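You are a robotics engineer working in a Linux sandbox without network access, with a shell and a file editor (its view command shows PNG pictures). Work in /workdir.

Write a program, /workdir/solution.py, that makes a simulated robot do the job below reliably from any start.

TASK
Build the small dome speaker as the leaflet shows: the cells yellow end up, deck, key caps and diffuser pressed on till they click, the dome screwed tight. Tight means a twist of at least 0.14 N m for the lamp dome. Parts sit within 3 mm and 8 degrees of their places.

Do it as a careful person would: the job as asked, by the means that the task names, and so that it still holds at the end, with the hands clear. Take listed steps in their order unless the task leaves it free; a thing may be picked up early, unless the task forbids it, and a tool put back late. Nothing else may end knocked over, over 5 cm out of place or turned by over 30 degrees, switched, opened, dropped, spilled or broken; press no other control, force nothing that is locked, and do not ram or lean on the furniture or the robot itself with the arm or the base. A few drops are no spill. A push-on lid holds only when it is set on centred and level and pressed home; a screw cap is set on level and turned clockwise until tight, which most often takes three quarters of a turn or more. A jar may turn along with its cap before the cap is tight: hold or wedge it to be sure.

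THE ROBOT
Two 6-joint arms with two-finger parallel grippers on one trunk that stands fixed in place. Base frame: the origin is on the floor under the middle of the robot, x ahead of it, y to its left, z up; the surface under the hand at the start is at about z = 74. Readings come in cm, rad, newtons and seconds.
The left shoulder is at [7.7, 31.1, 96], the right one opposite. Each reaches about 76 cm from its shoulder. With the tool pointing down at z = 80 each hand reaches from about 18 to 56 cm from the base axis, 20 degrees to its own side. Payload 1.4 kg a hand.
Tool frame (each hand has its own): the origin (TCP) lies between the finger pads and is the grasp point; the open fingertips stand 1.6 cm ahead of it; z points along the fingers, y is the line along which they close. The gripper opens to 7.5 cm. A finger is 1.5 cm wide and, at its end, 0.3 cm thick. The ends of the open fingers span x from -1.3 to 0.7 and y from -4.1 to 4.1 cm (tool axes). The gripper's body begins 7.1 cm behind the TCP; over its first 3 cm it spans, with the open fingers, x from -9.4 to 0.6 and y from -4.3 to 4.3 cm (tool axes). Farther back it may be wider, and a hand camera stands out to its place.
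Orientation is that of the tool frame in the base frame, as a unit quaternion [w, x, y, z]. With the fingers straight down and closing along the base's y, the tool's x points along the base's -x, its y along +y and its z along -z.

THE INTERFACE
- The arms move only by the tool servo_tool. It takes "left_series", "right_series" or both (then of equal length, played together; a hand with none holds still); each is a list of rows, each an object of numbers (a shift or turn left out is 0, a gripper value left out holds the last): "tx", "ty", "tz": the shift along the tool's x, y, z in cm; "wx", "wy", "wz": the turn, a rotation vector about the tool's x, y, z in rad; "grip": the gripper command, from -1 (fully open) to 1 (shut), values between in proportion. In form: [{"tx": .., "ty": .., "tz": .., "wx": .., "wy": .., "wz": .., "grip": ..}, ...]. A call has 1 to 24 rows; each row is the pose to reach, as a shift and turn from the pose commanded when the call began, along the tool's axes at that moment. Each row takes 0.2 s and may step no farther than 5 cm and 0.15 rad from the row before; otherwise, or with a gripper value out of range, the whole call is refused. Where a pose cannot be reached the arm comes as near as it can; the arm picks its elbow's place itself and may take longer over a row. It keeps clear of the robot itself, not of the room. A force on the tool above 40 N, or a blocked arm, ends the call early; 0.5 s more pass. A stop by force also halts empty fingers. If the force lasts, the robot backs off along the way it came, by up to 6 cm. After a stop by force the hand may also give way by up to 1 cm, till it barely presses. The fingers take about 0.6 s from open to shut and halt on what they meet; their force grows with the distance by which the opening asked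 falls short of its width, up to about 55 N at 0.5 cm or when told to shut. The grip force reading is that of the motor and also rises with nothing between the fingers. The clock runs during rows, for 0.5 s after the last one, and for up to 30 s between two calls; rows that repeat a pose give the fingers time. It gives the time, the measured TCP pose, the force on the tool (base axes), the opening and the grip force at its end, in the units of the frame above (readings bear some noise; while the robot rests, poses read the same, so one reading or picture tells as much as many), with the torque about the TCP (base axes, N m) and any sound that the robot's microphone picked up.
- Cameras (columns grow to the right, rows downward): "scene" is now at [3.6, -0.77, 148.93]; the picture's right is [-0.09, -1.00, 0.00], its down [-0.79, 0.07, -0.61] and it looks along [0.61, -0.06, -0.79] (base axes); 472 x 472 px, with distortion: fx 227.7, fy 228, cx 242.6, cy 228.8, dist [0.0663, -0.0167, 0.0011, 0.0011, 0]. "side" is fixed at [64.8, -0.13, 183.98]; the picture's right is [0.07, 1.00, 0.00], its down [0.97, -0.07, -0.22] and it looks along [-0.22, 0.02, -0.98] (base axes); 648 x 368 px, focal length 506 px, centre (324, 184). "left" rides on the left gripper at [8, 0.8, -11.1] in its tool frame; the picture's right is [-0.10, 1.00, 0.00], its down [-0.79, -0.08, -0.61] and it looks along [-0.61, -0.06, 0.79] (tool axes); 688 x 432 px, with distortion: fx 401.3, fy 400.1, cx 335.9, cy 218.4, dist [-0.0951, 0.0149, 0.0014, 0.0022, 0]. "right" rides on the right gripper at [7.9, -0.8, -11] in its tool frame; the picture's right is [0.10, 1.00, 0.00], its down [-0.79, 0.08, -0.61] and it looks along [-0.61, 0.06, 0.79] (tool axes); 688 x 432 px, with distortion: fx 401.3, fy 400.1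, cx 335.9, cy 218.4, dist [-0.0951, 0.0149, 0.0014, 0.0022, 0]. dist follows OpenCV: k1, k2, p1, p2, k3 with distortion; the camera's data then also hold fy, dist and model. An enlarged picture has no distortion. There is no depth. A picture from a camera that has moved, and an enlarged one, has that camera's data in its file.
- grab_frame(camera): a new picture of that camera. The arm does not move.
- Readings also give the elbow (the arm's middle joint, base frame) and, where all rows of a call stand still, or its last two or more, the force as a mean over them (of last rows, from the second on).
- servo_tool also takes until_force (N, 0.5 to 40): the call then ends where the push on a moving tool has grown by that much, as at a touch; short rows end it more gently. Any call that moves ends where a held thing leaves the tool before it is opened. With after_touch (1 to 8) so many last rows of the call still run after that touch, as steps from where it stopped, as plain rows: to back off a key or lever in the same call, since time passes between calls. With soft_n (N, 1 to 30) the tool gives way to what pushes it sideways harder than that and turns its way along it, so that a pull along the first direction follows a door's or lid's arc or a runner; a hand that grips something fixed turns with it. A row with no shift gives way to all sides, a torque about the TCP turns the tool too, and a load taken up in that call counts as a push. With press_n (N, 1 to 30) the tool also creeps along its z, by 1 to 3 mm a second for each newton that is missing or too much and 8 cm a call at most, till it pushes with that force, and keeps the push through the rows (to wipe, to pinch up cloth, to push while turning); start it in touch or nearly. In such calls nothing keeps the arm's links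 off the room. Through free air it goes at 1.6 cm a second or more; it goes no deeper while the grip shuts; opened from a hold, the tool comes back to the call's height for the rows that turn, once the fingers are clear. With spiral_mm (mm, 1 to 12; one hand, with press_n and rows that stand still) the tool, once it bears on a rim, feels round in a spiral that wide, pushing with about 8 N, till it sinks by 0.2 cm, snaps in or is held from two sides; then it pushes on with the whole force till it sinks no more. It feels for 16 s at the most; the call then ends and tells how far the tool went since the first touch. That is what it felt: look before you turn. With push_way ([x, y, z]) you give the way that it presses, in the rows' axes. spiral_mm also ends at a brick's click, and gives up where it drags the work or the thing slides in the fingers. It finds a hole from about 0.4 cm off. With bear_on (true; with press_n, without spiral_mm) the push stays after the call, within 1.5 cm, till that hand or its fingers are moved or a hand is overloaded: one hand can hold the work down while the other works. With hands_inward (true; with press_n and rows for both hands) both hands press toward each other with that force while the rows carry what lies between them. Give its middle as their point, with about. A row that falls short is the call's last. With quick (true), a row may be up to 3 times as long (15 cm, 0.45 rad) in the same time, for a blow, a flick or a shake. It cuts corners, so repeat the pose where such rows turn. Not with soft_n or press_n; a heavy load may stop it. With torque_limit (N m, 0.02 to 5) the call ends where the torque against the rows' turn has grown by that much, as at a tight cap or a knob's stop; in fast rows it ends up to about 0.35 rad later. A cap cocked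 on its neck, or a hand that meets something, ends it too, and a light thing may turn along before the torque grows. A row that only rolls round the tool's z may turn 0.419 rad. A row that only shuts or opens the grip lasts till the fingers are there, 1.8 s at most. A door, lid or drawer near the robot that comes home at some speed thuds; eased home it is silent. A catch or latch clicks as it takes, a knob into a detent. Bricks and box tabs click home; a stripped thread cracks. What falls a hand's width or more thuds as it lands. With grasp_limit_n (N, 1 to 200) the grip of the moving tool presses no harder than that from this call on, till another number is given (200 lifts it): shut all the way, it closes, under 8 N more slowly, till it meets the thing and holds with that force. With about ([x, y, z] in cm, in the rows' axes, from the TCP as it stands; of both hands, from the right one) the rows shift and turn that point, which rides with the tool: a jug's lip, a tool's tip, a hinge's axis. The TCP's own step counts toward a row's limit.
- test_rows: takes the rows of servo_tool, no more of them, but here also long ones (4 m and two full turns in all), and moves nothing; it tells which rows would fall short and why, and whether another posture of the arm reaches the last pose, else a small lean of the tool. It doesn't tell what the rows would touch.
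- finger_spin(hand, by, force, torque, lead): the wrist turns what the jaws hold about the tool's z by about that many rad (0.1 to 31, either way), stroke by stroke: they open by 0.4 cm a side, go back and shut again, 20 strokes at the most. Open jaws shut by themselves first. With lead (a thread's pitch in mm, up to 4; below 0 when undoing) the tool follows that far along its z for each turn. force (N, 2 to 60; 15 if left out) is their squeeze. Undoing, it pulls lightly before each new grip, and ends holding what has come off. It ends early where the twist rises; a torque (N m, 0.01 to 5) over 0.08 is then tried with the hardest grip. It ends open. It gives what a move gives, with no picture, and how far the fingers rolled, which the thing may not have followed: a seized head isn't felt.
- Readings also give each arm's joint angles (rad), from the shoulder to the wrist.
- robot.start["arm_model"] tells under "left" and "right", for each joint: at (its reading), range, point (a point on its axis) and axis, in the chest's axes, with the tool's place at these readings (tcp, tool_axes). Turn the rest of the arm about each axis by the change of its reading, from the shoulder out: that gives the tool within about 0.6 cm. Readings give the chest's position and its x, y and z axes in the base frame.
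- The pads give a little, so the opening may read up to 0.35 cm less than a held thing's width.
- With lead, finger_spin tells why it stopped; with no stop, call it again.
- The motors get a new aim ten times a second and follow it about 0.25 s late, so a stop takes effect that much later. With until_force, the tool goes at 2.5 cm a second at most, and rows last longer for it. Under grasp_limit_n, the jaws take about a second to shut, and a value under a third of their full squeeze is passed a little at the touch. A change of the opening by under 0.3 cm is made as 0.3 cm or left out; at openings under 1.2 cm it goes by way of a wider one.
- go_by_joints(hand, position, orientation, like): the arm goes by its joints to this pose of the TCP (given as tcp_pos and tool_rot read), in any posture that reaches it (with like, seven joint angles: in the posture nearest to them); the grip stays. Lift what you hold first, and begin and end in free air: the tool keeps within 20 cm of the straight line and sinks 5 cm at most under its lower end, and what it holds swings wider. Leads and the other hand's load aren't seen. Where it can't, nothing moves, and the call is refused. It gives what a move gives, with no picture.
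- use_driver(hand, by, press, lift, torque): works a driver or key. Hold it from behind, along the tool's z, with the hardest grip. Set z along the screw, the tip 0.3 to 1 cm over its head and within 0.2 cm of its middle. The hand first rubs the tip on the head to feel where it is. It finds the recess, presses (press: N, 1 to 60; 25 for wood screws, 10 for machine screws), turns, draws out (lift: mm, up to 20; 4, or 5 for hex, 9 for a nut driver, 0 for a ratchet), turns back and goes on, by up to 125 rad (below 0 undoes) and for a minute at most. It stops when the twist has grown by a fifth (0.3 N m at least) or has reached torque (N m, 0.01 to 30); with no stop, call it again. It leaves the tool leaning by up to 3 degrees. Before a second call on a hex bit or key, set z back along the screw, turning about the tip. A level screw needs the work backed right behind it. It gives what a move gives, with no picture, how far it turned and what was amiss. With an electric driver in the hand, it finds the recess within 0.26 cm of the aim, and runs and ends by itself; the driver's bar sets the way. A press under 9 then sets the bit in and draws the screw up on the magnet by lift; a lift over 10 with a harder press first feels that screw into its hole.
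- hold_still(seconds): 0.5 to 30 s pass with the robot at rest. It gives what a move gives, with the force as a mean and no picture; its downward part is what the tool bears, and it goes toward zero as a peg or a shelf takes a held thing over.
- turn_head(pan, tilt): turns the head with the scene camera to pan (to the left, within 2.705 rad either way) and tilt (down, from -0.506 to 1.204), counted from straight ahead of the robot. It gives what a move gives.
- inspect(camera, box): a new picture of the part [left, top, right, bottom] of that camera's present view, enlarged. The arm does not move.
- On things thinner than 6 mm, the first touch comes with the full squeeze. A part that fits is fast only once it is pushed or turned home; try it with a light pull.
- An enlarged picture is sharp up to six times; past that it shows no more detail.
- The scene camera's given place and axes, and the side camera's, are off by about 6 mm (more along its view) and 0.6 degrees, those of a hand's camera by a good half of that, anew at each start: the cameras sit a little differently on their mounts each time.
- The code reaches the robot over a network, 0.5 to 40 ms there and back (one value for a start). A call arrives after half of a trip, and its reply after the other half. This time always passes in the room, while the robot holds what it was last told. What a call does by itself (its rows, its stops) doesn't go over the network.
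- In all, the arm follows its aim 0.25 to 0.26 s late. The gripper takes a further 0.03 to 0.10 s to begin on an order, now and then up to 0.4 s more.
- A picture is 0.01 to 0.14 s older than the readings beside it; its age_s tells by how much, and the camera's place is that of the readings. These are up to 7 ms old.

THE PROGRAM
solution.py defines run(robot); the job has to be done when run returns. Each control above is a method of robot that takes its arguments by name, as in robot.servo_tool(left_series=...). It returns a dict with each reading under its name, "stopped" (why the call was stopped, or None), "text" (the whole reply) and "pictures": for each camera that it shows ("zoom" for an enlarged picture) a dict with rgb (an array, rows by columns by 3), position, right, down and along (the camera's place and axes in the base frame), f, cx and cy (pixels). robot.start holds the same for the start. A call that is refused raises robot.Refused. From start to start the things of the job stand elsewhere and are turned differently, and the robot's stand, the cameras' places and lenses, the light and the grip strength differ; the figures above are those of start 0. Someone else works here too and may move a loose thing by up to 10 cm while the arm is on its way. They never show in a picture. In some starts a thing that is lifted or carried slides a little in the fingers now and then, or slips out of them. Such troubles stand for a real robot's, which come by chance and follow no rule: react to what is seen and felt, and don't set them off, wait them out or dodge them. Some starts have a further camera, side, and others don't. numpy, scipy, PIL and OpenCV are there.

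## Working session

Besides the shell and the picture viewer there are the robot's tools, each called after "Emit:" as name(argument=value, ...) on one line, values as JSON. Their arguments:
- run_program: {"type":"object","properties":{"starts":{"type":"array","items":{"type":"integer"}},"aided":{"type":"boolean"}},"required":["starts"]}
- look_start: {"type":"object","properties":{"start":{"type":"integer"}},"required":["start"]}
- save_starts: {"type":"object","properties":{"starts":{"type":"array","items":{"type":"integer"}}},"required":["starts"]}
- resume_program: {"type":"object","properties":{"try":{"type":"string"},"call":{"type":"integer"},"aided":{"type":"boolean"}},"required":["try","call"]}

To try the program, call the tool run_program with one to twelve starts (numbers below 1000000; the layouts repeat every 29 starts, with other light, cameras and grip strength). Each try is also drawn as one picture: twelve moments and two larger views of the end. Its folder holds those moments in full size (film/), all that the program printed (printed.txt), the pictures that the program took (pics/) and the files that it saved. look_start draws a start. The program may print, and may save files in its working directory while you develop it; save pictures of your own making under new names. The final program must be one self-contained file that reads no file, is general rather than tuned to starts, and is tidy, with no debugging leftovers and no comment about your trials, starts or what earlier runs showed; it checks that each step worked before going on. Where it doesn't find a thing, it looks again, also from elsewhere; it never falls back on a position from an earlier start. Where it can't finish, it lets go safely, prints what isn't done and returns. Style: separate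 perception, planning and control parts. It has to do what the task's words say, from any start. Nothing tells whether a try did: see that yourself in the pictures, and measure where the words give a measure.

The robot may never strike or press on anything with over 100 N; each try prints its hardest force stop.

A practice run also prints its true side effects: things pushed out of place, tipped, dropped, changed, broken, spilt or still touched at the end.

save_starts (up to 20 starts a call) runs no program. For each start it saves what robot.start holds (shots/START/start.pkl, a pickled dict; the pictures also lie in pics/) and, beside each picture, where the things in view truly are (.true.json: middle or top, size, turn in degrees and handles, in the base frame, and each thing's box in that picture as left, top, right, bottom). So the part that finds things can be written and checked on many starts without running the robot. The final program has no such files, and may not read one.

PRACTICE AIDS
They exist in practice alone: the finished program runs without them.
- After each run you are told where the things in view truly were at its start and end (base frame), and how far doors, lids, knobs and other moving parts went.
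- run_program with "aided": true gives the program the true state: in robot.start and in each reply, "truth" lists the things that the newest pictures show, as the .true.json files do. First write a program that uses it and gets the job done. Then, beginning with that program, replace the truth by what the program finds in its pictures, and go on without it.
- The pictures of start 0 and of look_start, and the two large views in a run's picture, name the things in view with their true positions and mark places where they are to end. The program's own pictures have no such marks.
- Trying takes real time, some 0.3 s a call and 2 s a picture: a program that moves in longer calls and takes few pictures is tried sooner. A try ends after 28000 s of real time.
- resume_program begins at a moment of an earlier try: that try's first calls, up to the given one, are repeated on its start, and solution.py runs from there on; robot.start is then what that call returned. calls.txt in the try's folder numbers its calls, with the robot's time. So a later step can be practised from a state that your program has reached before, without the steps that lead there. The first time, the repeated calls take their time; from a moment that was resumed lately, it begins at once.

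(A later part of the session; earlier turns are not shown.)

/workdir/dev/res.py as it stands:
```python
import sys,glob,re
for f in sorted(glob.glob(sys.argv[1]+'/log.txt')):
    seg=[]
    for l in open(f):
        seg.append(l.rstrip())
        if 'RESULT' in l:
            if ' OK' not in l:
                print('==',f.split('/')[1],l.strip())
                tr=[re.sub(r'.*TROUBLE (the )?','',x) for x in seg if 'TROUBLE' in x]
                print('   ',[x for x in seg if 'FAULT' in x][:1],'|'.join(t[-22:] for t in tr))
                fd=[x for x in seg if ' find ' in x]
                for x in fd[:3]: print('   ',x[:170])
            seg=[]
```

Emit:
run_program(starts=[17,20,21,22,23,24,25,26,27,28,6,11], aided=true)

```text
start 17: the program ran to its end; ended at 1206 s after 950 calls; force stops 0; side effects: none; picture: runs/030_start17/film.png
truly, at the start (base frame, cm): speaker foot middle [51.6, -12.0, 79.2], turned 125.0 degrees; battery cell middle [49.7, 17.7, 76.1], turned -90.0 degrees; battery cell middle [49.7, 12.2, 76.1], turned -90.0 degrees; circuit board middle [59.0, 18.2, 75.1], turned -65.0 degrees; spacer sleeve middle [49.7, 28.7, 75.2], turned -90.0 degrees; speaker driver middle [59.0, 30.2, 75.4], turned -120.0 degrees; grille sleeve middle [57.1, -43.6, 78.9], turned -95.0 degrees; lamp deck middle [58.7, -29.1, 75.4], turned -60.0 degrees; light diffuser middle [47.7, -45.8, 76.3], turned -95.0 degrees; lamp dome middle [49.5, -36.1, 77.6], turned -95.0 degrees; left speaker tray middle [55.5, 22.7, 74.7], turned -90.0 degrees; right speaker tray middle [54.6, -35.3, 74.7], turned -95.0 degrees
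truly, at the end (base frame, cm): speaker foot middle [32.8, -0.2, 79.2], turned -89.0 degrees; battery cell middle [49.7, 17.7, 76.1], turned -90.0 degrees; battery cell middle [50.6, 11.6, 76.1], turned -146.0 degrees; circuit board middle [59.0, 18.2, 75.1], turned -65.0 degrees; spacer sleeve middle [50.1, 28.6, 75.2], turned -101.0 degrees; speaker driver middle [59.0, 30.2, 75.4], turned -120.0 degrees; grille sleeve middle [70.1, -46.7, 78.9], turned -33.0 degrees; lamp deck middle [71.3, -33.1, 75.4], turned -60.0 degrees; power key cap middle [69.9, -27.6, 74.9], turned -100.0 degrees; light key cap middle [65.2, -41.7, 75.0], turned 70.0 degrees; light diffuser middle [68.0, -52.0, 75.5], turned 67.0 degrees; lamp dome middle [50.2, -32.8, 77.2], turned 84.0 degrees; left speaker tray middle [55.5, 22.7, 74.7], turned -90.0 degrees
dome FAILED the dome is not where it was

start 20: the program ran to its end; ended at 1699 s after 1114 calls; force stops 0; side effects: lamp dome does not stay where it was left; picture: runs/030_start20/film.png
truly, at the start (base frame, cm): speaker foot middle [57.6, 1.3, 79.2], turned -98.0 degrees; battery cell middle [44.7, 22.7, 76.1], turned -90.0 degrees; battery cell middle [44.7, 17.2, 76.1], turned -90.0 degrees; circuit board middle [54.0, 23.2, 75.1], turned -65.0 degrees; spacer sleeve middle [44.7, 33.7, 75.2], turned -90.0 degrees; spacer sleeve middle [44.7, 28.2, 75.2], turned -90.0 degrees; speaker driver middle [54.0, 35.2, 75.4], turned -120.0 degrees; grille sleeve middle [55.0, -39.5, 78.9], turned -86.0 degrees; lamp deck middle [54.3, -25.1, 75.4], turned -51.0 degrees; power key cap middle [44.5, -21.2, 74.9], turned -86.0 degrees; light key cap middle [44.8, -25.7, 74.9], turned -86.0 degrees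; light diffuser middle [46.0, -43.2, 76.3], turned -86.0 degrees; lamp dome middle [46.3, -33.3, 77.6], turned -86.0 degrees; left speaker tray middle [50.5, 27.7, 74.7], turned -90.0 degrees; right speaker tray middle [51.2, -31.8, 74.7], turned -86.0 degrees
truly, at the end (base frame, cm): speaker foot middle [31.7, 0.2, 79.2], turned -91.0 degrees; battery cell middle [44.7, 22.7, 76.1], turned -90.0 degrees; battery cell middle [44.7, 17.2, 76.1], turned -90.0 degrees; circuit board middle [54.0, 23.2, 75.1], turned -65.0 degrees; spacer sleeve middle [44.7, 33.7, 75.2], turned -90.0 degrees; spacer sleeve middle [44.7, 28.2, 75.2], turned -90.0 degrees; speaker driver middle [54.0, 35.2, 75.4], turned -120.0 degrees; grille sleeve middle [39.2, -2.0, 78.7], turned 167.0 degrees; lamp deck middle [60.4, -25.6, 75.4], turned -154.0 degrees; power key cap middle [63.1, -19.8, 74.9], turned -44.0 degrees; light diffuser middle [52.5, -40.0, 75.5], turned 136.0 degrees; lamp dome middle [46.9, -42.7, 74.7], turned -169.0 degrees; left speaker tray middle [50.5, 27.7, 74.7], turned -90.0 degrees
grille FAILED the grille is not where it was
dome FAILED the dome is not where it was

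start 21: the program ran to its end; ended at 946 s after 717 calls; force stops 0; side effects: none; picture: runs/030_start21/film.png
truly, at the start (base frame, cm): speaker foot middle [57.3, -8.9, 79.2], turned -60.0 degrees; battery cell middle [44.7, 12.7, 76.1], turned -90.0 degrees; battery cell middle [44.7, 7.2, 76.1], turned -90.0 degrees; circuit board middle [54.0, 13.2, 75.1], turned -65.0 degrees; spacer sleeve middle [44.7, 23.7, 75.2], turned -90.0 degrees; spacer sleeve middle [44.7, 18.2, 75.2], turned -90.0 degrees; speaker driver middle [54.0, 25.2, 75.4], turned -120.0 degrees; grille sleeve middle [56.1, -45.6, 78.9], turned -78.0 degrees; lamp deck middle [53.2, -31.4, 75.4], turned -43.0 degrees; power key cap middle [43.0, -29.1, 74.9], turned -78.0 degrees; light diffuser middle [47.7, -50.5, 76.3], turned -78.0 degrees; lamp dome middle [46.6, -40.8, 77.6], turned -78.0 degrees; right speaker tray middle [51.2, -38.5, 74.7], turned -78.0 degrees; left speaker tray middle [50.5, 17.7, 74.7], turned -90.0 degrees
truly, at the end (base frame, cm): speaker foot middle [31.3, -0.8, 79.2], turned -70.0 degrees; battery cell middle [45.4, 12.5, 76.1], turned -93.0 degrees; battery cell middle [44.7, 7.2, 76.1], turned -90.0 degrees; circuit board middle [54.0, 13.2, 75.1], turned -65.0 degrees; spacer sleeve middle [44.7, 23.7, 75.2], turned -90.0 degrees; spacer sleeve middle [44.7, 18.2, 75.2], turned -90.0 degrees; speaker driver middle [54.0, 25.2, 75.4], turned -120.0 degrees; grille sleeve middle [56.0, -45.4, 78.9], turned -71.0 degrees; lamp deck middle [53.2, -31.4, 75.4], turned -43.0 degrees; power key cap middle [43.0, -29.1, 74.9], turned -78.0 degrees; light diffuser middle [47.7, -50.3, 76.3], turned -2.0 degrees; lamp dome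 middle [43.0, -35.8, 77.6], turned -115.0 degrees; right speaker tray middle [51.2, -38.5, 74.7], turned -78.0 degrees; left speaker tray middle [50.5, 17.7, 74.7], turned -90.0 degrees
dome FAILED the dome is nowhere to be seen

start 22: the program ran to its end; ended at 1850 s after 1361 calls; force stops 0; side effects: lamp dome is still touched; picture: runs/030_start22/film.png
truly, at the start (base frame, cm): speaker foot middle [57.9, -1.4, 79.2], turned 132.0 degrees; battery cell middle [44.7, 22.7, 76.1], turned -90.0 degrees; battery cell middle [44.7, 17.2, 76.1], turned -90.0 degrees; circuit board middle [54.0, 23.2, 75.1], turned -65.0 degrees; spacer sleeve middle [44.7, 33.7, 75.2], turned -90.0 degrees; spacer sleeve middle [44.7, 28.2, 75.2], turned -90.0 degrees; speaker driver middle [54.0, 35.2, 75.4], turned -120.0 degrees; grille sleeve middle [51.2, -37.4, 78.9], turned -98.0 degrees; lamp deck middle [53.5, -23.1, 75.4], turned -63.0 degrees; power key cap middle [44.8, -17.3, 74.9], turned -98.0 degrees; light key cap middle [44.1, -21.7, 74.9], turned -98.0 degrees; light diffuser middle [41.6, -39.1, 76.3], turned -98.0 degrees; lamp dome middle [44.0, -29.5, 77.6], turned -98.0 degrees; right speaker tray middle [49.1, -29.0, 74.7], turned -98.0 degrees; left speaker tray middle [50.5, 27.7, 74.7], turned -90.0 degrees
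truly, at the end (base frame, cm): speaker foot middle [32.7, -0.1, 79.2], turned -100.0 degrees; battery cell middle [44.7, 22.7, 76.1], turned -90.0 degrees; battery cell middle [45.6, 16.8, 76.1], turned -91.0 degrees; circuit board middle [54.0, 23.2, 75.1], turned -65.0 degrees; spacer sleeve middle [44.7, 33.7, 75.2], turned -90.0 degrees; spacer sleeve middle [44.7, 28.2, 75.2], turned -90.0 degrees; speaker driver middle [54.0, 35.2, 75.4], turned -120.0 degrees; grille sleeve middle [39.0, -6.2, 78.7], turned 109.0 degrees; lamp deck middle [63.3, -26.5, 75.4], turned -66.0 degrees; light key cap middle [55.1, -23.5, 75.0], turned 36.0 degrees; light diffuser middle [65.7, -73.5, 16.1], turned -168.0 degrees; lamp dome middle [-4.0, 11.5, 88.6], turned 145.0 degrees; left speaker tray middle [50.5, 27.7, 74.7], turned -90.0 degrees; right speaker tray middle [57.0, -31.4, 74.7], turned -104.0 degrees
grille FAILED the grille is not where it was
dome FAILED the dome is nowhere to be seen

start 23: the program ran to its end; ended at 1657 s after 1051 calls; force stops 0; side effects: none; picture: runs/030_start23/film.png
truly, at the start (base frame, cm): speaker foot middle [56.2, 2.4, 79.2], turned 160.0 degrees; battery cell middle [44.7, 22.7, 76.1], turned -90.0 degrees; battery cell middle [44.7, 17.2, 76.1], turned -90.0 degrees; circuit board middle [54.0, 23.2, 75.1], turned -65.0 degrees; spacer sleeve middle [44.7, 33.7, 75.2], turned -90.0 degrees; spacer sleeve middle [44.7, 28.2, 75.2], turned -90.0 degrees; speaker driver middle [54.0, 35.2, 75.4], turned -120.0 degrees; grille sleeve middle [55.3, -40.2, 78.9], turned -81.0 degrees; lamp deck middle [53.4, -25.8, 75.4], turned -46.0 degrees; power key cap middle [43.3, -22.8, 74.9], turned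 -81.0 degrees; light diffuser middle [46.6, -44.5, 76.3], turned -81.0 degrees; lamp dome middle [46.1, -34.7, 77.6], turned -81.0 degrees; right speaker tray middle [50.9, -32.8, 74.7], turned -81.0 degrees; left speaker tray middle [50.5, 27.7, 74.7], turned -90.0 degrees
truly, at the end (base frame, cm): speaker foot middle [31.2, 0.7, 79.2], turned -100.0 degrees; battery cell middle [44.7, 22.7, 76.1], turned -90.0 degrees; battery cell middle [44.7, 17.2, 76.1], turned -90.0 degrees; circuit board middle [54.0, 23.2, 75.1], turned -65.0 degrees; spacer sleeve middle [44.7, 33.7, 75.2], turned -90.0 degrees; spacer sleeve middle [44.7, 28.2, 75.2], turned -90.0 degrees; speaker driver middle [54.0, 35.2, 75.4], turned -120.0 degrees; grille sleeve middle [35.3, -6.1, 78.7], turned 128.0 degrees; lamp deck middle [53.4, -25.8, 75.4], turned -46.0 degrees; power key cap middle [43.3, -22.7, 74.9], turned -85.0 degrees; light key cap middle [41.8, -22.6, 74.9], turned -90.0 degrees; light diffuser middle [48.3, -43.4, 76.3], turned -32.0 degrees; lamp dome middle [47.2, -34.5, 77.6], turned -70.0 degrees; right speaker tray middle [50.9, -32.8, 74.7], turned -81.0 degrees; left speaker tray middle [50.5, 27.7, 74.7], turned -90.0 degrees
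grille FAILED the grille is not where it was

start 24: the program ran to its end; ended at 1084 s after 838 calls; force stops 0; side effects: none; picture: runs/030_start24/film.png
truly, at the start (base frame, cm): speaker foot middle [51.1, -4.3, 79.2], turned -94.0 degrees; battery cell middle [44.7, 17.7, 76.1], turned -90.0 degrees; battery cell middle [44.7, 12.2, 76.1], turned -90.0 degrees; circuit board middle [54.0, 18.2, 75.1], turned -65.0 degrees; spacer sleeve middle [44.7, 28.7, 75.2], turned -90.0 degrees; spacer sleeve middle [44.7, 23.2, 75.2], turned -90.0 degrees; speaker driver middle [54.0, 30.2, 75.4], turned -120.0 degrees; grille sleeve middle [55.4, -41.1, 78.9], turned -85.0 degrees; lamp deck middle [54.4, -26.7, 75.4], turned -50.0 degrees; power key cap middle [44.5, -23.0, 74.9], turned -85.0 degrees; light key cap middle [44.9, -27.5, 74.9], turned -85.0 degrees; light diffuser middle [46.5, -44.9, 76.3], turned -85.0 degrees; lamp dome middle [46.6, -35.1, 77.6], turned -85.0 degrees; right speaker tray middle [51.5, -33.4, 74.7], turned -85.0 degrees; left speaker tray middle [50.5, 22.7, 74.7], turned -90.0 degrees
truly, at the end (base frame, cm): speaker foot middle [26.8, -1.5, 79.2], turned -75.0 degrees; battery cell middle [45.1, 17.7, 76.1], turned -93.0 degrees; battery cell middle [44.7, 12.2, 76.1], turned -90.0 degrees; circuit board middle [54.0, 18.2, 75.1], turned -65.0 degrees; spacer sleeve middle [44.7, 28.7, 75.2], turned -90.0 degrees; spacer sleeve middle [44.7, 23.2, 75.2], turned -90.0 degrees; speaker driver middle [54.0, 30.2, 75.4], turned -120.0 degrees; grille sleeve middle [55.3, -41.0, 78.9], turned -117.0 degrees; lamp deck middle [54.4, -26.7, 75.4], turned -50.0 degrees; power key cap middle [44.5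, -23.4, 74.9], turned -85.0 degrees; light key cap middle [44.9, -27.5, 74.9], turned -85.0 degrees; light diffuser middle [46.4, -44.7, 76.3], turned -101.0 degrees; lamp dome middle [16.8, 14.2, 74.7], turned 25.0 degrees; right speaker tray middle [51.5, -33.5, 74.7], turned -85.0 degrees; left speaker tray middle [50.5, 22.7, 74.7], turned -90.0 degrees
dome FAILED the dome is nowhere to be seen

start 25: the program ran to its end; ended at 1257 s after 977 calls; force stops 0; side effects: none; picture: runs/030_start25/film.png
truly, at the start (base frame, cm): speaker foot middle [63.5, -11.0, 79.2], turned 73.0 degrees; battery cell middle [49.7, 17.7, 76.1], turned -90.0 degrees; battery cell middle [49.7, 12.2, 76.1], turned -90.0 degrees; circuit board middle [59.0, 18.2, 75.1], turned -65.0 degrees; spacer sleeve middle [49.7, 28.7, 75.2], turned -90.0 degrees; spacer sleeve middle [49.7, 23.2, 75.2], turned -90.0 degrees; speaker driver middle [59.0, 30.2, 75.4], turned -120.0 degrees; grille sleeve middle [57.6, -45.5, 78.9], turned -100.0 degrees; lamp deck middle [60.3, -31.3, 75.4], turned -65.0 degrees; light diffuser middle [48.0, -46.9, 76.3], turned -100.0 degrees; lamp dome middle [50.7, -37.5, 77.6], turned -100.0 degrees; left speaker tray middle [55.5, 22.7, 74.7], turned -90.0 degrees; right speaker tray middle [55.8, -37.1, 74.7], turned -100.0 degrees
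truly, at the end (base frame, cm): speaker foot middle [32.2, 0.0, 79.2], turned -80.0 degrees; battery cell middle [49.7, 17.7, 76.1], turned -90.0 degrees; battery cell middle [49.7, 12.2, 76.1], turned -90.0 degrees; circuit board middle [59.0, 18.2, 75.1], turned -65.0 degrees; spacer sleeve middle [49.7, 28.7, 75.2], turned -90.0 degrees; spacer sleeve middle [49.7, 23.2, 75.2], turned -90.0 degrees; speaker driver middle [59.0, 30.2, 75.4], turned -120.0 degrees; grille sleeve middle [58.0, -45.6, 78.9], turned -66.0 degrees; lamp deck middle [60.3, -31.3, 75.4], turned -65.0 degrees; power key cap middle [51.4, -25.1, 74.9], turned -105.0 degrees; light key cap middle [51.1, -29.6, 74.9], turned -101.0 degrees; light diffuser middle [48.1, -46.9, 76.3], turned -38.0 degrees; lamp dome middle [21.7, 14.2, 74.7], turned -11.0 degrees; right speaker tray middle [55.8, -37.1, 74.7], turned -100.0 degrees; left speaker tray middle [55.5, 22.7, 74.7], turned -90.0 degrees
foot OK
dome FAILED the dome is not where it was

start 26: the program ran to its end; ended at 1236 s after 938 calls; force stops 1, the hardest at 40 N; side effects: none; picture: runs/030_start26/film.png
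truly, at the start (base frame, cm): speaker foot middle [57.1, -2.5, 79.2], turned 6.0 degrees; battery cell middle [44.7, 22.7, 76.1], turned -90.0 degrees; battery cell middle [44.7, 17.2, 76.1], turned -90.0 degrees; circuit board middle [54.0, 23.2, 75.1], turned -65.0 degrees; spacer sleeve middle [44.7, 33.7, 75.2], turned -90.0 degrees; spacer sleeve middle [44.7, 28.2, 75.2], turned -90.0 degrees; speaker driver middle [54.0, 35.2, 75.4], turned -120.0 degrees; grille sleeve middle [53.3, -41.1, 78.9], turned -92.0 degrees; lamp deck middle [54.1, -26.6, 75.4], turned -57.0 degrees; power key cap middle [44.8, -21.8, 74.9], turned -92.0 degrees; light key cap middle [44.6, -26.3, 74.9], turned -92.0 degrees; light diffuser middle [44.0, -43.7, 76.3], turned -92.0 degrees; lamp dome middle [45.4, -34.0, 77.6], turned -92.0 degrees; right speaker tray middle [50.4, -33.0, 74.7], turned -92.0 degrees; left speaker tray middle [50.5, 27.7, 74.7], turned -90.0 degrees
truly, at the end (base frame, cm): speaker foot middle [32.0, -0.3, 79.2], turned -70.0 degrees; battery cell middle [45.5, 22.4, 76.1], turned -74.0 degrees; battery cell middle [44.8, 17.2, 76.1], turned -88.0 degrees; circuit board middle [54.0, 23.2, 75.1], turned -65.0 degrees; spacer sleeve middle [44.7, 33.7, 75.2], turned -90.0 degrees; spacer sleeve middle [45.7, 29.0, 75.2], turned -94.0 degrees; speaker driver middle [54.0, 35.2, 75.4], turned -120.0 degrees; grille sleeve middle [53.4, -41.2, 78.9], turned -94.0 degrees; lamp deck middle [54.1, -26.6, 75.4], turned -117.0 degrees; light key cap middle [44.5, -26.3, 74.9], turned -93.0 degrees; light diffuser middle [29.6, -20.7, 75.1], turned -160.0 degrees; lamp dome middle [45.3, -34.0, 77.6], turned -102.0 degrees; left speaker tray middle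 [50.5, 27.7, 74.7], turned -90.0 degrees; right speaker tray middle [50.4, -33.0, 74.7], turned -92.0 degrees
diffuser FAILED the right hand cannot take the diffuser

start 27: the program ran to its end; ended at 966 s after 669 calls; force stops 0; side effects: none; picture: runs/030_start27/film.png
truly, at the start (base frame, cm): speaker foot middle [57.6, 2.9, 79.2], turned 43.0 degrees; battery cell middle [44.7, 22.7, 76.1], turned -90.0 degrees; battery cell middle [44.7, 17.2, 76.1], turned -90.0 degrees; circuit board middle [54.0, 23.2, 75.1], turned -65.0 degrees; spacer sleeve middle [44.7, 33.7, 75.2], turned -90.0 degrees; spacer sleeve middle [44.7, 28.2, 75.2], turned -90.0 degrees; speaker driver middle [54.0, 35.2, 75.4], turned -120.0 degrees; grille sleeve middle [53.7, -38.8, 78.9], turned -92.0 degrees; lamp deck middle [54.5, -24.4, 75.4], turned -57.0 degrees; power key cap middle [45.2, -19.5, 74.9], turned -92.0 degrees; light key cap middle [45.0, -24.0, 74.9], turned -92.0 degrees; light diffuser middle [44.4, -41.5, 76.3], turned -92.0 degrees; lamp dome middle [45.7, -31.7, 77.6], turned -92.0 degrees; right speaker tray middle [50.8, -30.7, 74.7], turned -92.0 degrees; left speaker tray middle [50.5, 27.7, 74.7], turned -90.0 degrees
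truly, at the end (base frame, cm): speaker foot middle [31.4, 1.9, 79.2], turned -70.0 degrees; battery cell middle [44.7, 22.7, 76.1], turned -90.0 degrees; battery cell middle [44.7, 17.2, 76.1], turned -90.0 degrees; circuit board middle [54.0, 23.2, 75.1], turned -65.0 degrees; spacer sleeve middle [44.7, 33.7, 75.2], turned -90.0 degrees; spacer sleeve middle [44.7, 28.2, 75.2], turned -90.0 degrees; speaker driver middle [54.0, 35.2, 75.4], turned -120.0 degrees; grille sleeve middle [54.1, -38.6, 78.9], turned 144.0 degrees; lamp deck middle [54.5, -24.4, 75.4], turned -57.0 degrees; light key cap middle [45.0, -24.0, 74.9], turned -92.0 degrees; light diffuser middle [44.4, -41.4, 76.3], turned -173.0 degrees; lamp dome middle [75.4, 0.8, 74.7], turned -115.0 degrees; left speaker tray middle [50.5, 27.7, 74.7], turned -90.0 degrees; right speaker tray middle [50.8, -30.7, 74.7], turned -92.0 degrees
dome FAILED the dome is not where it was

start 28: the program ran to its end; ended at 870 s after 585 calls; force stops 0; side effects: none; picture: runs/030_start28/film.png
truly, at the start (base frame, cm): speaker foot middle [49.7, -10.7, 79.2], turned -94.0 degrees; battery cell middle [44.7, 12.7, 76.1], turned -90.0 degrees; battery cell middle [44.7, 7.2, 76.1], turned -90.0 degrees; circuit board middle [54.0, 13.2, 75.1], turned -65.0 degrees; spacer sleeve middle [44.7, 23.7, 75.2], turned -90.0 degrees; spacer sleeve middle [44.7, 18.2, 75.2], turned -90.0 degrees; speaker driver middle [54.0, 25.2, 75.4], turned -120.0 degrees; grille sleeve middle [54.9, -50.6, 78.9], turned -83.0 degrees; lamp deck middle [53.4, -36.2, 75.4], turned -48.0 degrees; light key cap middle [44.0, -37.3, 74.9], turned -83.0 degrees; light diffuser middle [46.1, -54.7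, 76.3], turned -83.0 degrees; lamp dome middle [45.9, -44.8, 77.6], turned -83.0 degrees; right speaker tray middle [50.7, -43.1, 74.7], turned -83.0 degrees; left speaker tray middle [50.5, 17.7, 74.7], turned -90.0 degrees
truly, at the end (base frame, cm): speaker foot middle [31.3, -0.4, 79.2], turned -81.0 degrees; battery cell middle [48.8, 8.7, 76.1], turned -92.0 degrees; battery cell middle [44.7, 7.2, 76.1], turned -90.0 degrees; circuit board middle [54.0, 13.2, 75.1], turned -65.0 degrees; spacer sleeve middle [44.7, 23.7, 75.2], turned -90.0 degrees; spacer sleeve middle [45.8, 17.9, 75.2], turned -89.0 degrees; speaker driver middle [54.0, 25.2, 75.4], turned -120.0 degrees; grille sleeve middle [54.7, -50.5, 78.9], turned -52.0 degrees; lamp deck middle [53.4, -36.0, 75.4], turned -49.0 degrees; power key cap middle [43.5, -32.8, 74.9], turned -83.0 degrees; light key cap middle [44.0, -37.3, 74.9], turned -83.0 degrees; light diffuser middle [48.4, -47.9, 76.3], turned -67.0 degrees; lamp dome middle [45.5, -44.5, 77.5], turned -70.0 degrees; right speaker tray middle [50.7, -43.1, 74.7], turned -83.0 degrees; left speaker tray middle [50.5, 17.7, 74.7], turned -90.0 degrees
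diffuser FAILED the diffuser is not where it was

start 6: the program ran to its end; ended at 1429 s after 1020 calls; force stops 0; side effects: none; picture: runs/030_start6/film.png
truly, at the start (base frame, cm): speaker foot middle [54.3, -13.7, 79.2], turned -90.0 degrees; battery cell middle [49.7, 7.7, 76.1], turned -90.0 degrees; battery cell middle [49.7, 2.2, 76.1], turned -90.0 degrees; circuit board middle [59.0, 8.2, 75.1], turned -65.0 degrees; spacer sleeve middle [49.7, 18.7, 75.2], turned -90.0 degrees; spacer sleeve middle [49.7, 13.2, 75.2], turned -90.0 degrees; speaker driver middle [59.0, 20.2, 75.4], turned -120.0 degrees; grille sleeve middle [59.7, -55.2, 78.9], turned -94.0 degrees; lamp deck middle [60.9, -40.7, 75.4], turned -59.0 degrees; power key cap middle [51.8, -35.6, 74.9], turned -94.0 degrees; light key cap middle [51.5, -40.1, 74.9], turned -94.0 degrees; light diffuser middle [50.3, -57.5, 76.3], turned -94.0 degrees; lamp dome middle [51.9, -47.8, 77.6], turned -94.0 degrees; right speaker tray middle [57.0, -47.0, 74.7], turned -94.0 degrees; left speaker tray middle [55.5, 12.7, 74.7], turned -90.0 degrees
truly, at the end (base frame, cm): speaker foot middle [32.7, -0.2, 79.2], turned -80.0 degrees; battery cell middle [49.7, 7.7, 76.1], turned -90.0 degrees; battery cell middle [49.8, 2.2, 76.1], turned -93.0 degrees; circuit board middle [59.0, 8.2, 75.1], turned -65.0 degrees; spacer sleeve middle [49.7, 18.7, 75.2], turned -90.0 degrees; spacer sleeve middle [50.0, 13.1, 75.2], turned -89.0 degrees; speaker driver middle [59.0, 20.2, 75.4], turned -120.0 degrees; grille sleeve middle [64.5, -26.9, 78.7], turned -107.0 degrees; lamp deck middle [60.9, -40.7, 75.4], turned -59.0 degrees; power key cap middle [51.8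, -35.6, 74.9], turned -94.0 degrees; light key cap middle [51.5, -40.1, 74.9], turned -94.0 degrees; light diffuser middle [48.2, -53.8, 75.5], turned 28.0 degrees; lamp dome middle [51.9, -47.9, 77.6], turned -87.0 degrees; right speaker tray middle [57.0, -46.9, 74.7], turned -94.0 degrees
foot OK
grille FAILED the grille is not where it was
diffuser FAILED the diffuser is not where it was

start 11: the program ran to its end; ended at 560 s after 448 calls; force stops 0; side effects: none; picture: runs/030_start11/film.png
truly, at the start (base frame, cm): speaker foot middle [50.9, -11.8, 79.2], turned 117.0 degrees; battery cell middle [49.7, 17.7, 76.1], turned -90.0 degrees; battery cell middle [49.7, 12.2, 76.1], turned -90.0 degrees; circuit board middle [59.0, 18.2, 75.1], turned -65.0 degrees; speaker driver middle [59.0, 30.2, 75.4], turned -120.0 degrees; grille sleeve middle [56.5, -44.6, 78.9], turned -97.0 degrees; lamp deck middle [58.6, -30.2, 75.4], turned -62.0 degrees; light diffuser middle [47.1, -46.5, 76.3], turned -97.0 degrees; lamp dome middle [49.2, -36.9, 77.6], turned -97.0 degrees; right speaker tray middle [54.3, -36.3, 74.7], turned -97.0 degrees; left speaker tray middle [55.5, 22.7, 74.7], turned -90.0 degrees
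truly, at the end (base frame, cm): speaker foot middle [32.6, -0.1, 79.2], turned -90.0 degrees; battery cell middle [49.7, 17.7, 76.1], turned -90.0 degrees; battery cell middle [49.7, 12.2, 76.1], turned -90.0 degrees; circuit board middle [59.0, 18.2, 75.1], turned -65.0 degrees; speaker driver middle [59.0, 30.2, 75.4], turned -120.0 degrees; grille sleeve middle [57.3, -44.5, 78.9], turned -121.0 degrees; lamp deck middle [58.6, -30.2, 75.4], turned -62.0 degrees; power key cap middle [52.2, -24.3, 74.9], turned -118.0 degrees; light key cap middle [51.9, -27.9, 74.9], turned -100.0 degrees; light diffuser middle [47.2, -46.4, 76.3], turned -16.0 degrees; lamp dome middle [49.5, -37.0, 77.6], turned -96.0 degrees; right speaker tray middle [54.4, -36.3, 74.7], turned -97.0 degrees; left speaker tray middle [55.5, 22.7, 74.7], turned -90.0 degrees
```

```bash
cd /workdir; grep -h RESULT runs/030_*/log.txt | sed -E 's/^\[[^]]*\] RESULT //; s/ [0-9]+$//' | sort | uniq -c; python3 dev/res.py 'runs/030_*' | cut -c1-300
```

```text
      7 cell OK
      2 deck OK
      9 diffuser OK
      2 diffuser the diffuser is not where it was
      1 diffuser the right hand cannot take the diffuser
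      5 dome OK
      4 dome the dome is not where it was
      3 dome the dome is nowhere to be seen
      2 foot OK
      8 grille OK
      4 grille the grille is not where it was
      3 spacer OK
      1 yellow key cap OK
== 030_start17 [933 1184s] RESULT dome the dome is not where it was 270
    ['[689 838s] FAULT slip at [ 43.69 -15.62  87.15] row 8 of 16'] was stopped on its way|me is not where it was|me is not where it was| is not under the hand|me is not where it was|me is not where it was|me is not where it was|me is not where it was
    [705 852s] find dome True [ 34.5  -22.61  77.59] 49 [-0.06  0.07  1.  ] [([35.5, -23.2, 74.7], 180)]
    [705 852s] find red key cap True [ 52.33 -22.69  75.03] 0 [0. 0. 1.]
    [714 872s] find dome False [ 34.5  -22.61  77.59] 49 [-0.06  0.07  1.  ] [([37.8, -24.5, 74.7], 180)]
== 030_start20 [429 691s] RESULT grille the grille is not where it was 347
    ['[106 138s] FAULT slip at [ 47.38 -16.02  94.48] row 9 of 15'] was stopped on its way|le is not where it was|le is not where it was|le is not where it was|le is not where it was|le is not where it was|le is not where it was|le is not where it was
    [15 10s] find board True [54.67 22.73 74.95] -66 [-0. -0.  1.]
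    [15 10s] find foot True [57.89  0.82 79.44] -99 [ 0. -0.  1.]
    [15 10s] find grille True [ 55.05 -39.82  78.63] 0 [-0.  0.  1.]
== 030_start20 [1097 1680s] RESULT dome the dome is not where it was 289
    ['[834 1336s] FAULT slip at [ 44.93 -18.99  85.6 ] row 5 of 13'] was stopped on its way|me is not where it was|me is not where it was|was stopped on its way|was stopped on its way|was stopped on its way|me is not where it was|me is not where it was
    [850 1350s] find dome True [ 52.63 -39.3   77.14] 24 [-0.07 -0.08  0.99] [([50.5, -38.4, 77.6], 170)]
    [850 1350s] find yellow key cap True [ 45.42 -24.36  74.46] 0 [-0.  0.  1.]
    [858 1367s] find dome True [ 51.64 -38.1   76.9 ] 119 [ 0.08  0.14 -0.99] [([50.5, -38.4, 77.6], 170)]
== 030_start21 [700 932s] RESULT dome the dome is nowhere to be seen 355
    ['[375 457s] FAULT slip at [ 47.13 -24.55  84.53] row 5 of 15'] was stopped on its way|me is not where it was|me is not where it was|me is not where it was|me is not where it was|me is not where it was|me is not where it was| is nowhere to be seen
    [391 471s] find dome True [ 45.46 -35.92  77.12] 24 [0.02 0.09 1.  ] [([43.0, -35.8, 77.6], 139)]
    [399 490s] find dome True [ 44.51 -34.74  76.62] 180 [-0.98  0.01 -0.21] [([43.0, -35.8, 77.6], 139)]
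    [416 509s] find dome True [ 45.45 -35.89  77.4 ] -0 [0.11 0.03 0.99] [([43.0, -35.8, 77.6], 139)]
== 030_start22 [627 849s] RESULT grille the grille is not where it was 300
    ['[357 437s] FAULT slip at [ 46.65 -21.04  94.71] row 7 of 14'] was stopped on its way|le is not where it was|le is not where it was|le is not where it was|le is not where it was|le is not where it was|le is not where it was|le is not where it was
    [373 450s] find grille True [ 41.93 -19.23  80.45] -58 [ 0.23 -0.16  0.96] [([43.1, -19.0, 79.9], 85)]
    [373 450s] find red key cap False [ 44.09 -17.67   0.75] 0 [-0.  0.  1.]
    [373 450s] find yellow key cap False [ 43.39 -22.14   0.75] 0 [-0.  0.  1.]
== 030_start22 [1345 1837s] RESULT dome the dome is nowhere to be seen 453
    ['[918 1363s] FAULT slip at [ 42.39 -21.41  90.83] row 3 of 11'] was stopped on its way| is not under the hand|me is not where it was|me is not where it was| is nowhere to be seen| is nowhere to be seen| is nowhere to be seen| is nowhere to be seen
    [935 1377s] find grille True [37.95 -6.43 79.28] 59 [0.29 0.39 0.87] [([39.0, -6.2, 78.7], 90)]
    [935 1377s] find dome True [ 33.01 -24.57  77.64] 120 [-0.08  0.09  0.99] [([34.3, -24.6, 74.7], 180)]
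    [935 1377s] find red key cap True [ 43.87 -17.29  74.9 ] 0 [-0. -0.  1.]
== 030_start23 [594 988s] RESULT grille the grille is not where it was 516
    ['[107 149s] FAULT slip at [43.44 -9.87 94.72] row 10 of 17'] was stopped on its way|le is not where it was|le is not where it was|le is not where it was|le is not where it was|le is not where it was|le is not where it was|le is not where it was
    [15 8s] find board True [53.56 22.52 74.95] -65 [-0.  0.  1.]
    [15 8s] find foot True [55.57  2.04 79.48] 160 [0. 0. 1.]
    [15 8s] find grille True [ 54.79 -40.46  78.72] -0 [-0.  0.  1.]
== 030_start24 [822 1071s] RESULT dome the dome is nowhere to be seen 460
    ['[392 489s] FAULT slip at [ 41.98 -12.51  87.5 ] row 9 of 15'] was stopped on its way|me is not where it was|me is not where it was|me is not where it was|me is not where it was| is nowhere to be seen| is nowhere to be seen| is nowhere to be seen
    [408 503s] find dome True [41.97 -2.28 77.09] 121 [-0.13  0.13  0.98] [([42.0, -2.3, 74.7], 180)]
    [408 503s] find red key cap True [ 45.   -23.43  74.42] 0 [-0.  0.  1.]
    [418 525s] find dome False [41.97 -2.28 77.09] 121 [-0.13  0.13  0.98] [([39.5, -0.8, 74.7], 180)]
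== 030_start25 [959 1234s] RESULT dome the dome is not where it was 330
    ['[657 831s] FAULT slip at [ 47.41 -25.4   84.02] row 4 of 14'] was stopped on its way| is not under the hand|me is not where it was|me is not where it was|me is not where it was|me is not where it was|me is not where it was|me is not where it was
    [673 845s] find dome True [ 54.32 -27.87  77.26] 89 [ 0.11  0.11 -0.99] [([54.5, -27.3, 77.6], 170)]
    [682 864s] find dome True [ 54.26 -27.78  77.23] 115 [ 0.08  0.12 -0.99] [([54.5, -27.3, 77.6], 170)]
    [725 912s] find dome True [ 29.74 -18.16  76.97] 12 [-0.02 -0.   -1.  ] [([29.9, -18.0, 77.0], 180)]
== 030_start26 [822 1104s] RESULT diffuser the right hand cannot take the diffuser 310
    ['[541 659s] FAULT slip at [ 43.09 -16.45  88.85] row 13 of 23'] was stopped on its way|er is not where it was|er is not where it was|nnot take the diffuser|nnot take the diffuser|nnot take the diffuser|nnot take the diffuser|nnot take the diffuser
    [557 672s] find diffuser True [ 48.79 -27.87  75.43] -71 [ 0.33 -0.94 -0.09] [([48.8, -28.9, 75.5], 90)]
    [567 710s] find diffuser True [ 47.01 -21.31  75.73] 3 [ 1.    0.05 -0.04] [([48.8, -28.9, 75.5], 90)]
    [584 729s] find diffuser True [ 57.45 -20.09  75.7 ] 54 [0.59 0.81 0.04] [([48.8, -28.9, 75.5], 90)]
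== 030_start27 [651 940s] RESULT dome the dome is not where it was 337
    ['[341 503s] FAULT slip at [ 41.99 -11.85  87.06] row 9 of 16'] was stopped on its way|me is not where it was|me is not where it was|me is not where it was|me is not where it was|me is not where it was|me is not where it was|me is not where it was
    [358 517s] find dome True [ 51.69 -31.21  76.57] 160 [-0.93  0.34  0.15] [([50.5, -31.6, 77.6], 170)]
    [366 537s] find dome True [ 51.42 -30.88  76.76] 69 [-0.15 -0.1  -0.98] [([50.5, -31.6, 77.6], 170)]
    [409 588s] find dome True [ 28.75 -20.28  76.57] -42 [-0.18  0.07 -0.98] [([28.1, -20.7, 77.2], 170)]
== 030_start28 [474 717s] RESULT diffuser the diffuser is not where it was 223
    ['[279 337s] FAULT slip at [ 51.   -40.66  86.9 ] row 6 of 29'] was stopped on its way|er is not where it was|er is not where it was|er is not where it was|er is not where it was|er is not where it was|er is not where it was|er is not where it was
    [295 350s] find diffuser True [ 57.3  -28.84  75.06] 62 [ 0.47  0.88 -0.04] [([48.3, -47.8, 76.3], 0)]
    [305 385s] find diffuser True [ 58.7  -29.22  75.32] 96 [-0.11  0.99 -0.05] [([48.3, -47.8, 76.3], 0)]
    [323 405s] find diffuser True [ 50.75 -39.94  75.09] -122 [-0.53 -0.85 -0.03] [([48.3, -47.8, 76.3], 0)]
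== 030_start6 [637 844s] RESULT grille the grille is not where it was 333
    ['[337 408s] FAULT slip at [ 46.72 -12.54  94.51] row 12 of 20'] was stopped on its way|le is not where it was|le is not where it was|le is not where it was|le is not where it was|le is not where it was|le is not where it was|le is not where it was
    [353 421s] find grille True [ 63.55 -28.06  78.64] -3 [0.01 0.02 1.  ] [([64.5, -26.9, 78.7], 90)]
    [362 440s] find grille False [ 63.55 -28.06  78.64] -3 [0.01 0.02 1.  ] [([64.5, -26.9, 78.7], 90)]
    [376 454s] find grille True [ 63.56 -28.07  78.62] -3 [0.01 0.02 1.  ] [([64.5, -26.9, 78.7], 90)]
== 030_start6 [908 1280s] RESULT diffuser the diffuser is not where it was 261
    ['[677 891s] FAULT slip at [ 52.91 -41.57  86.5 ] row 5 of 20'] was stopped on its way|d up over the diffuser|er is not where it was|er is not where it was|er is not where it was|er is not where it was|d up over the diffuser|er is not where it was
    [693 904s] find grille False [ 58.28 -71.14   5.18] -59 [ 0.2  -0.19  0.96] [([64.5, -26.9, 78.7], 90)]
    [693 904s] find diffuser True [ 47.22 -54.91  74.93] 118 [-0.47  0.88  0.  ] [([48.2, -53.8, 75.5], 90)]
    [701 937s] find diffuser True [ 47.63 -54.84  74.38] 118 [-0.47  0.88 -0.  ] [([48.2, -53.8, 75.5], 90)]
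```

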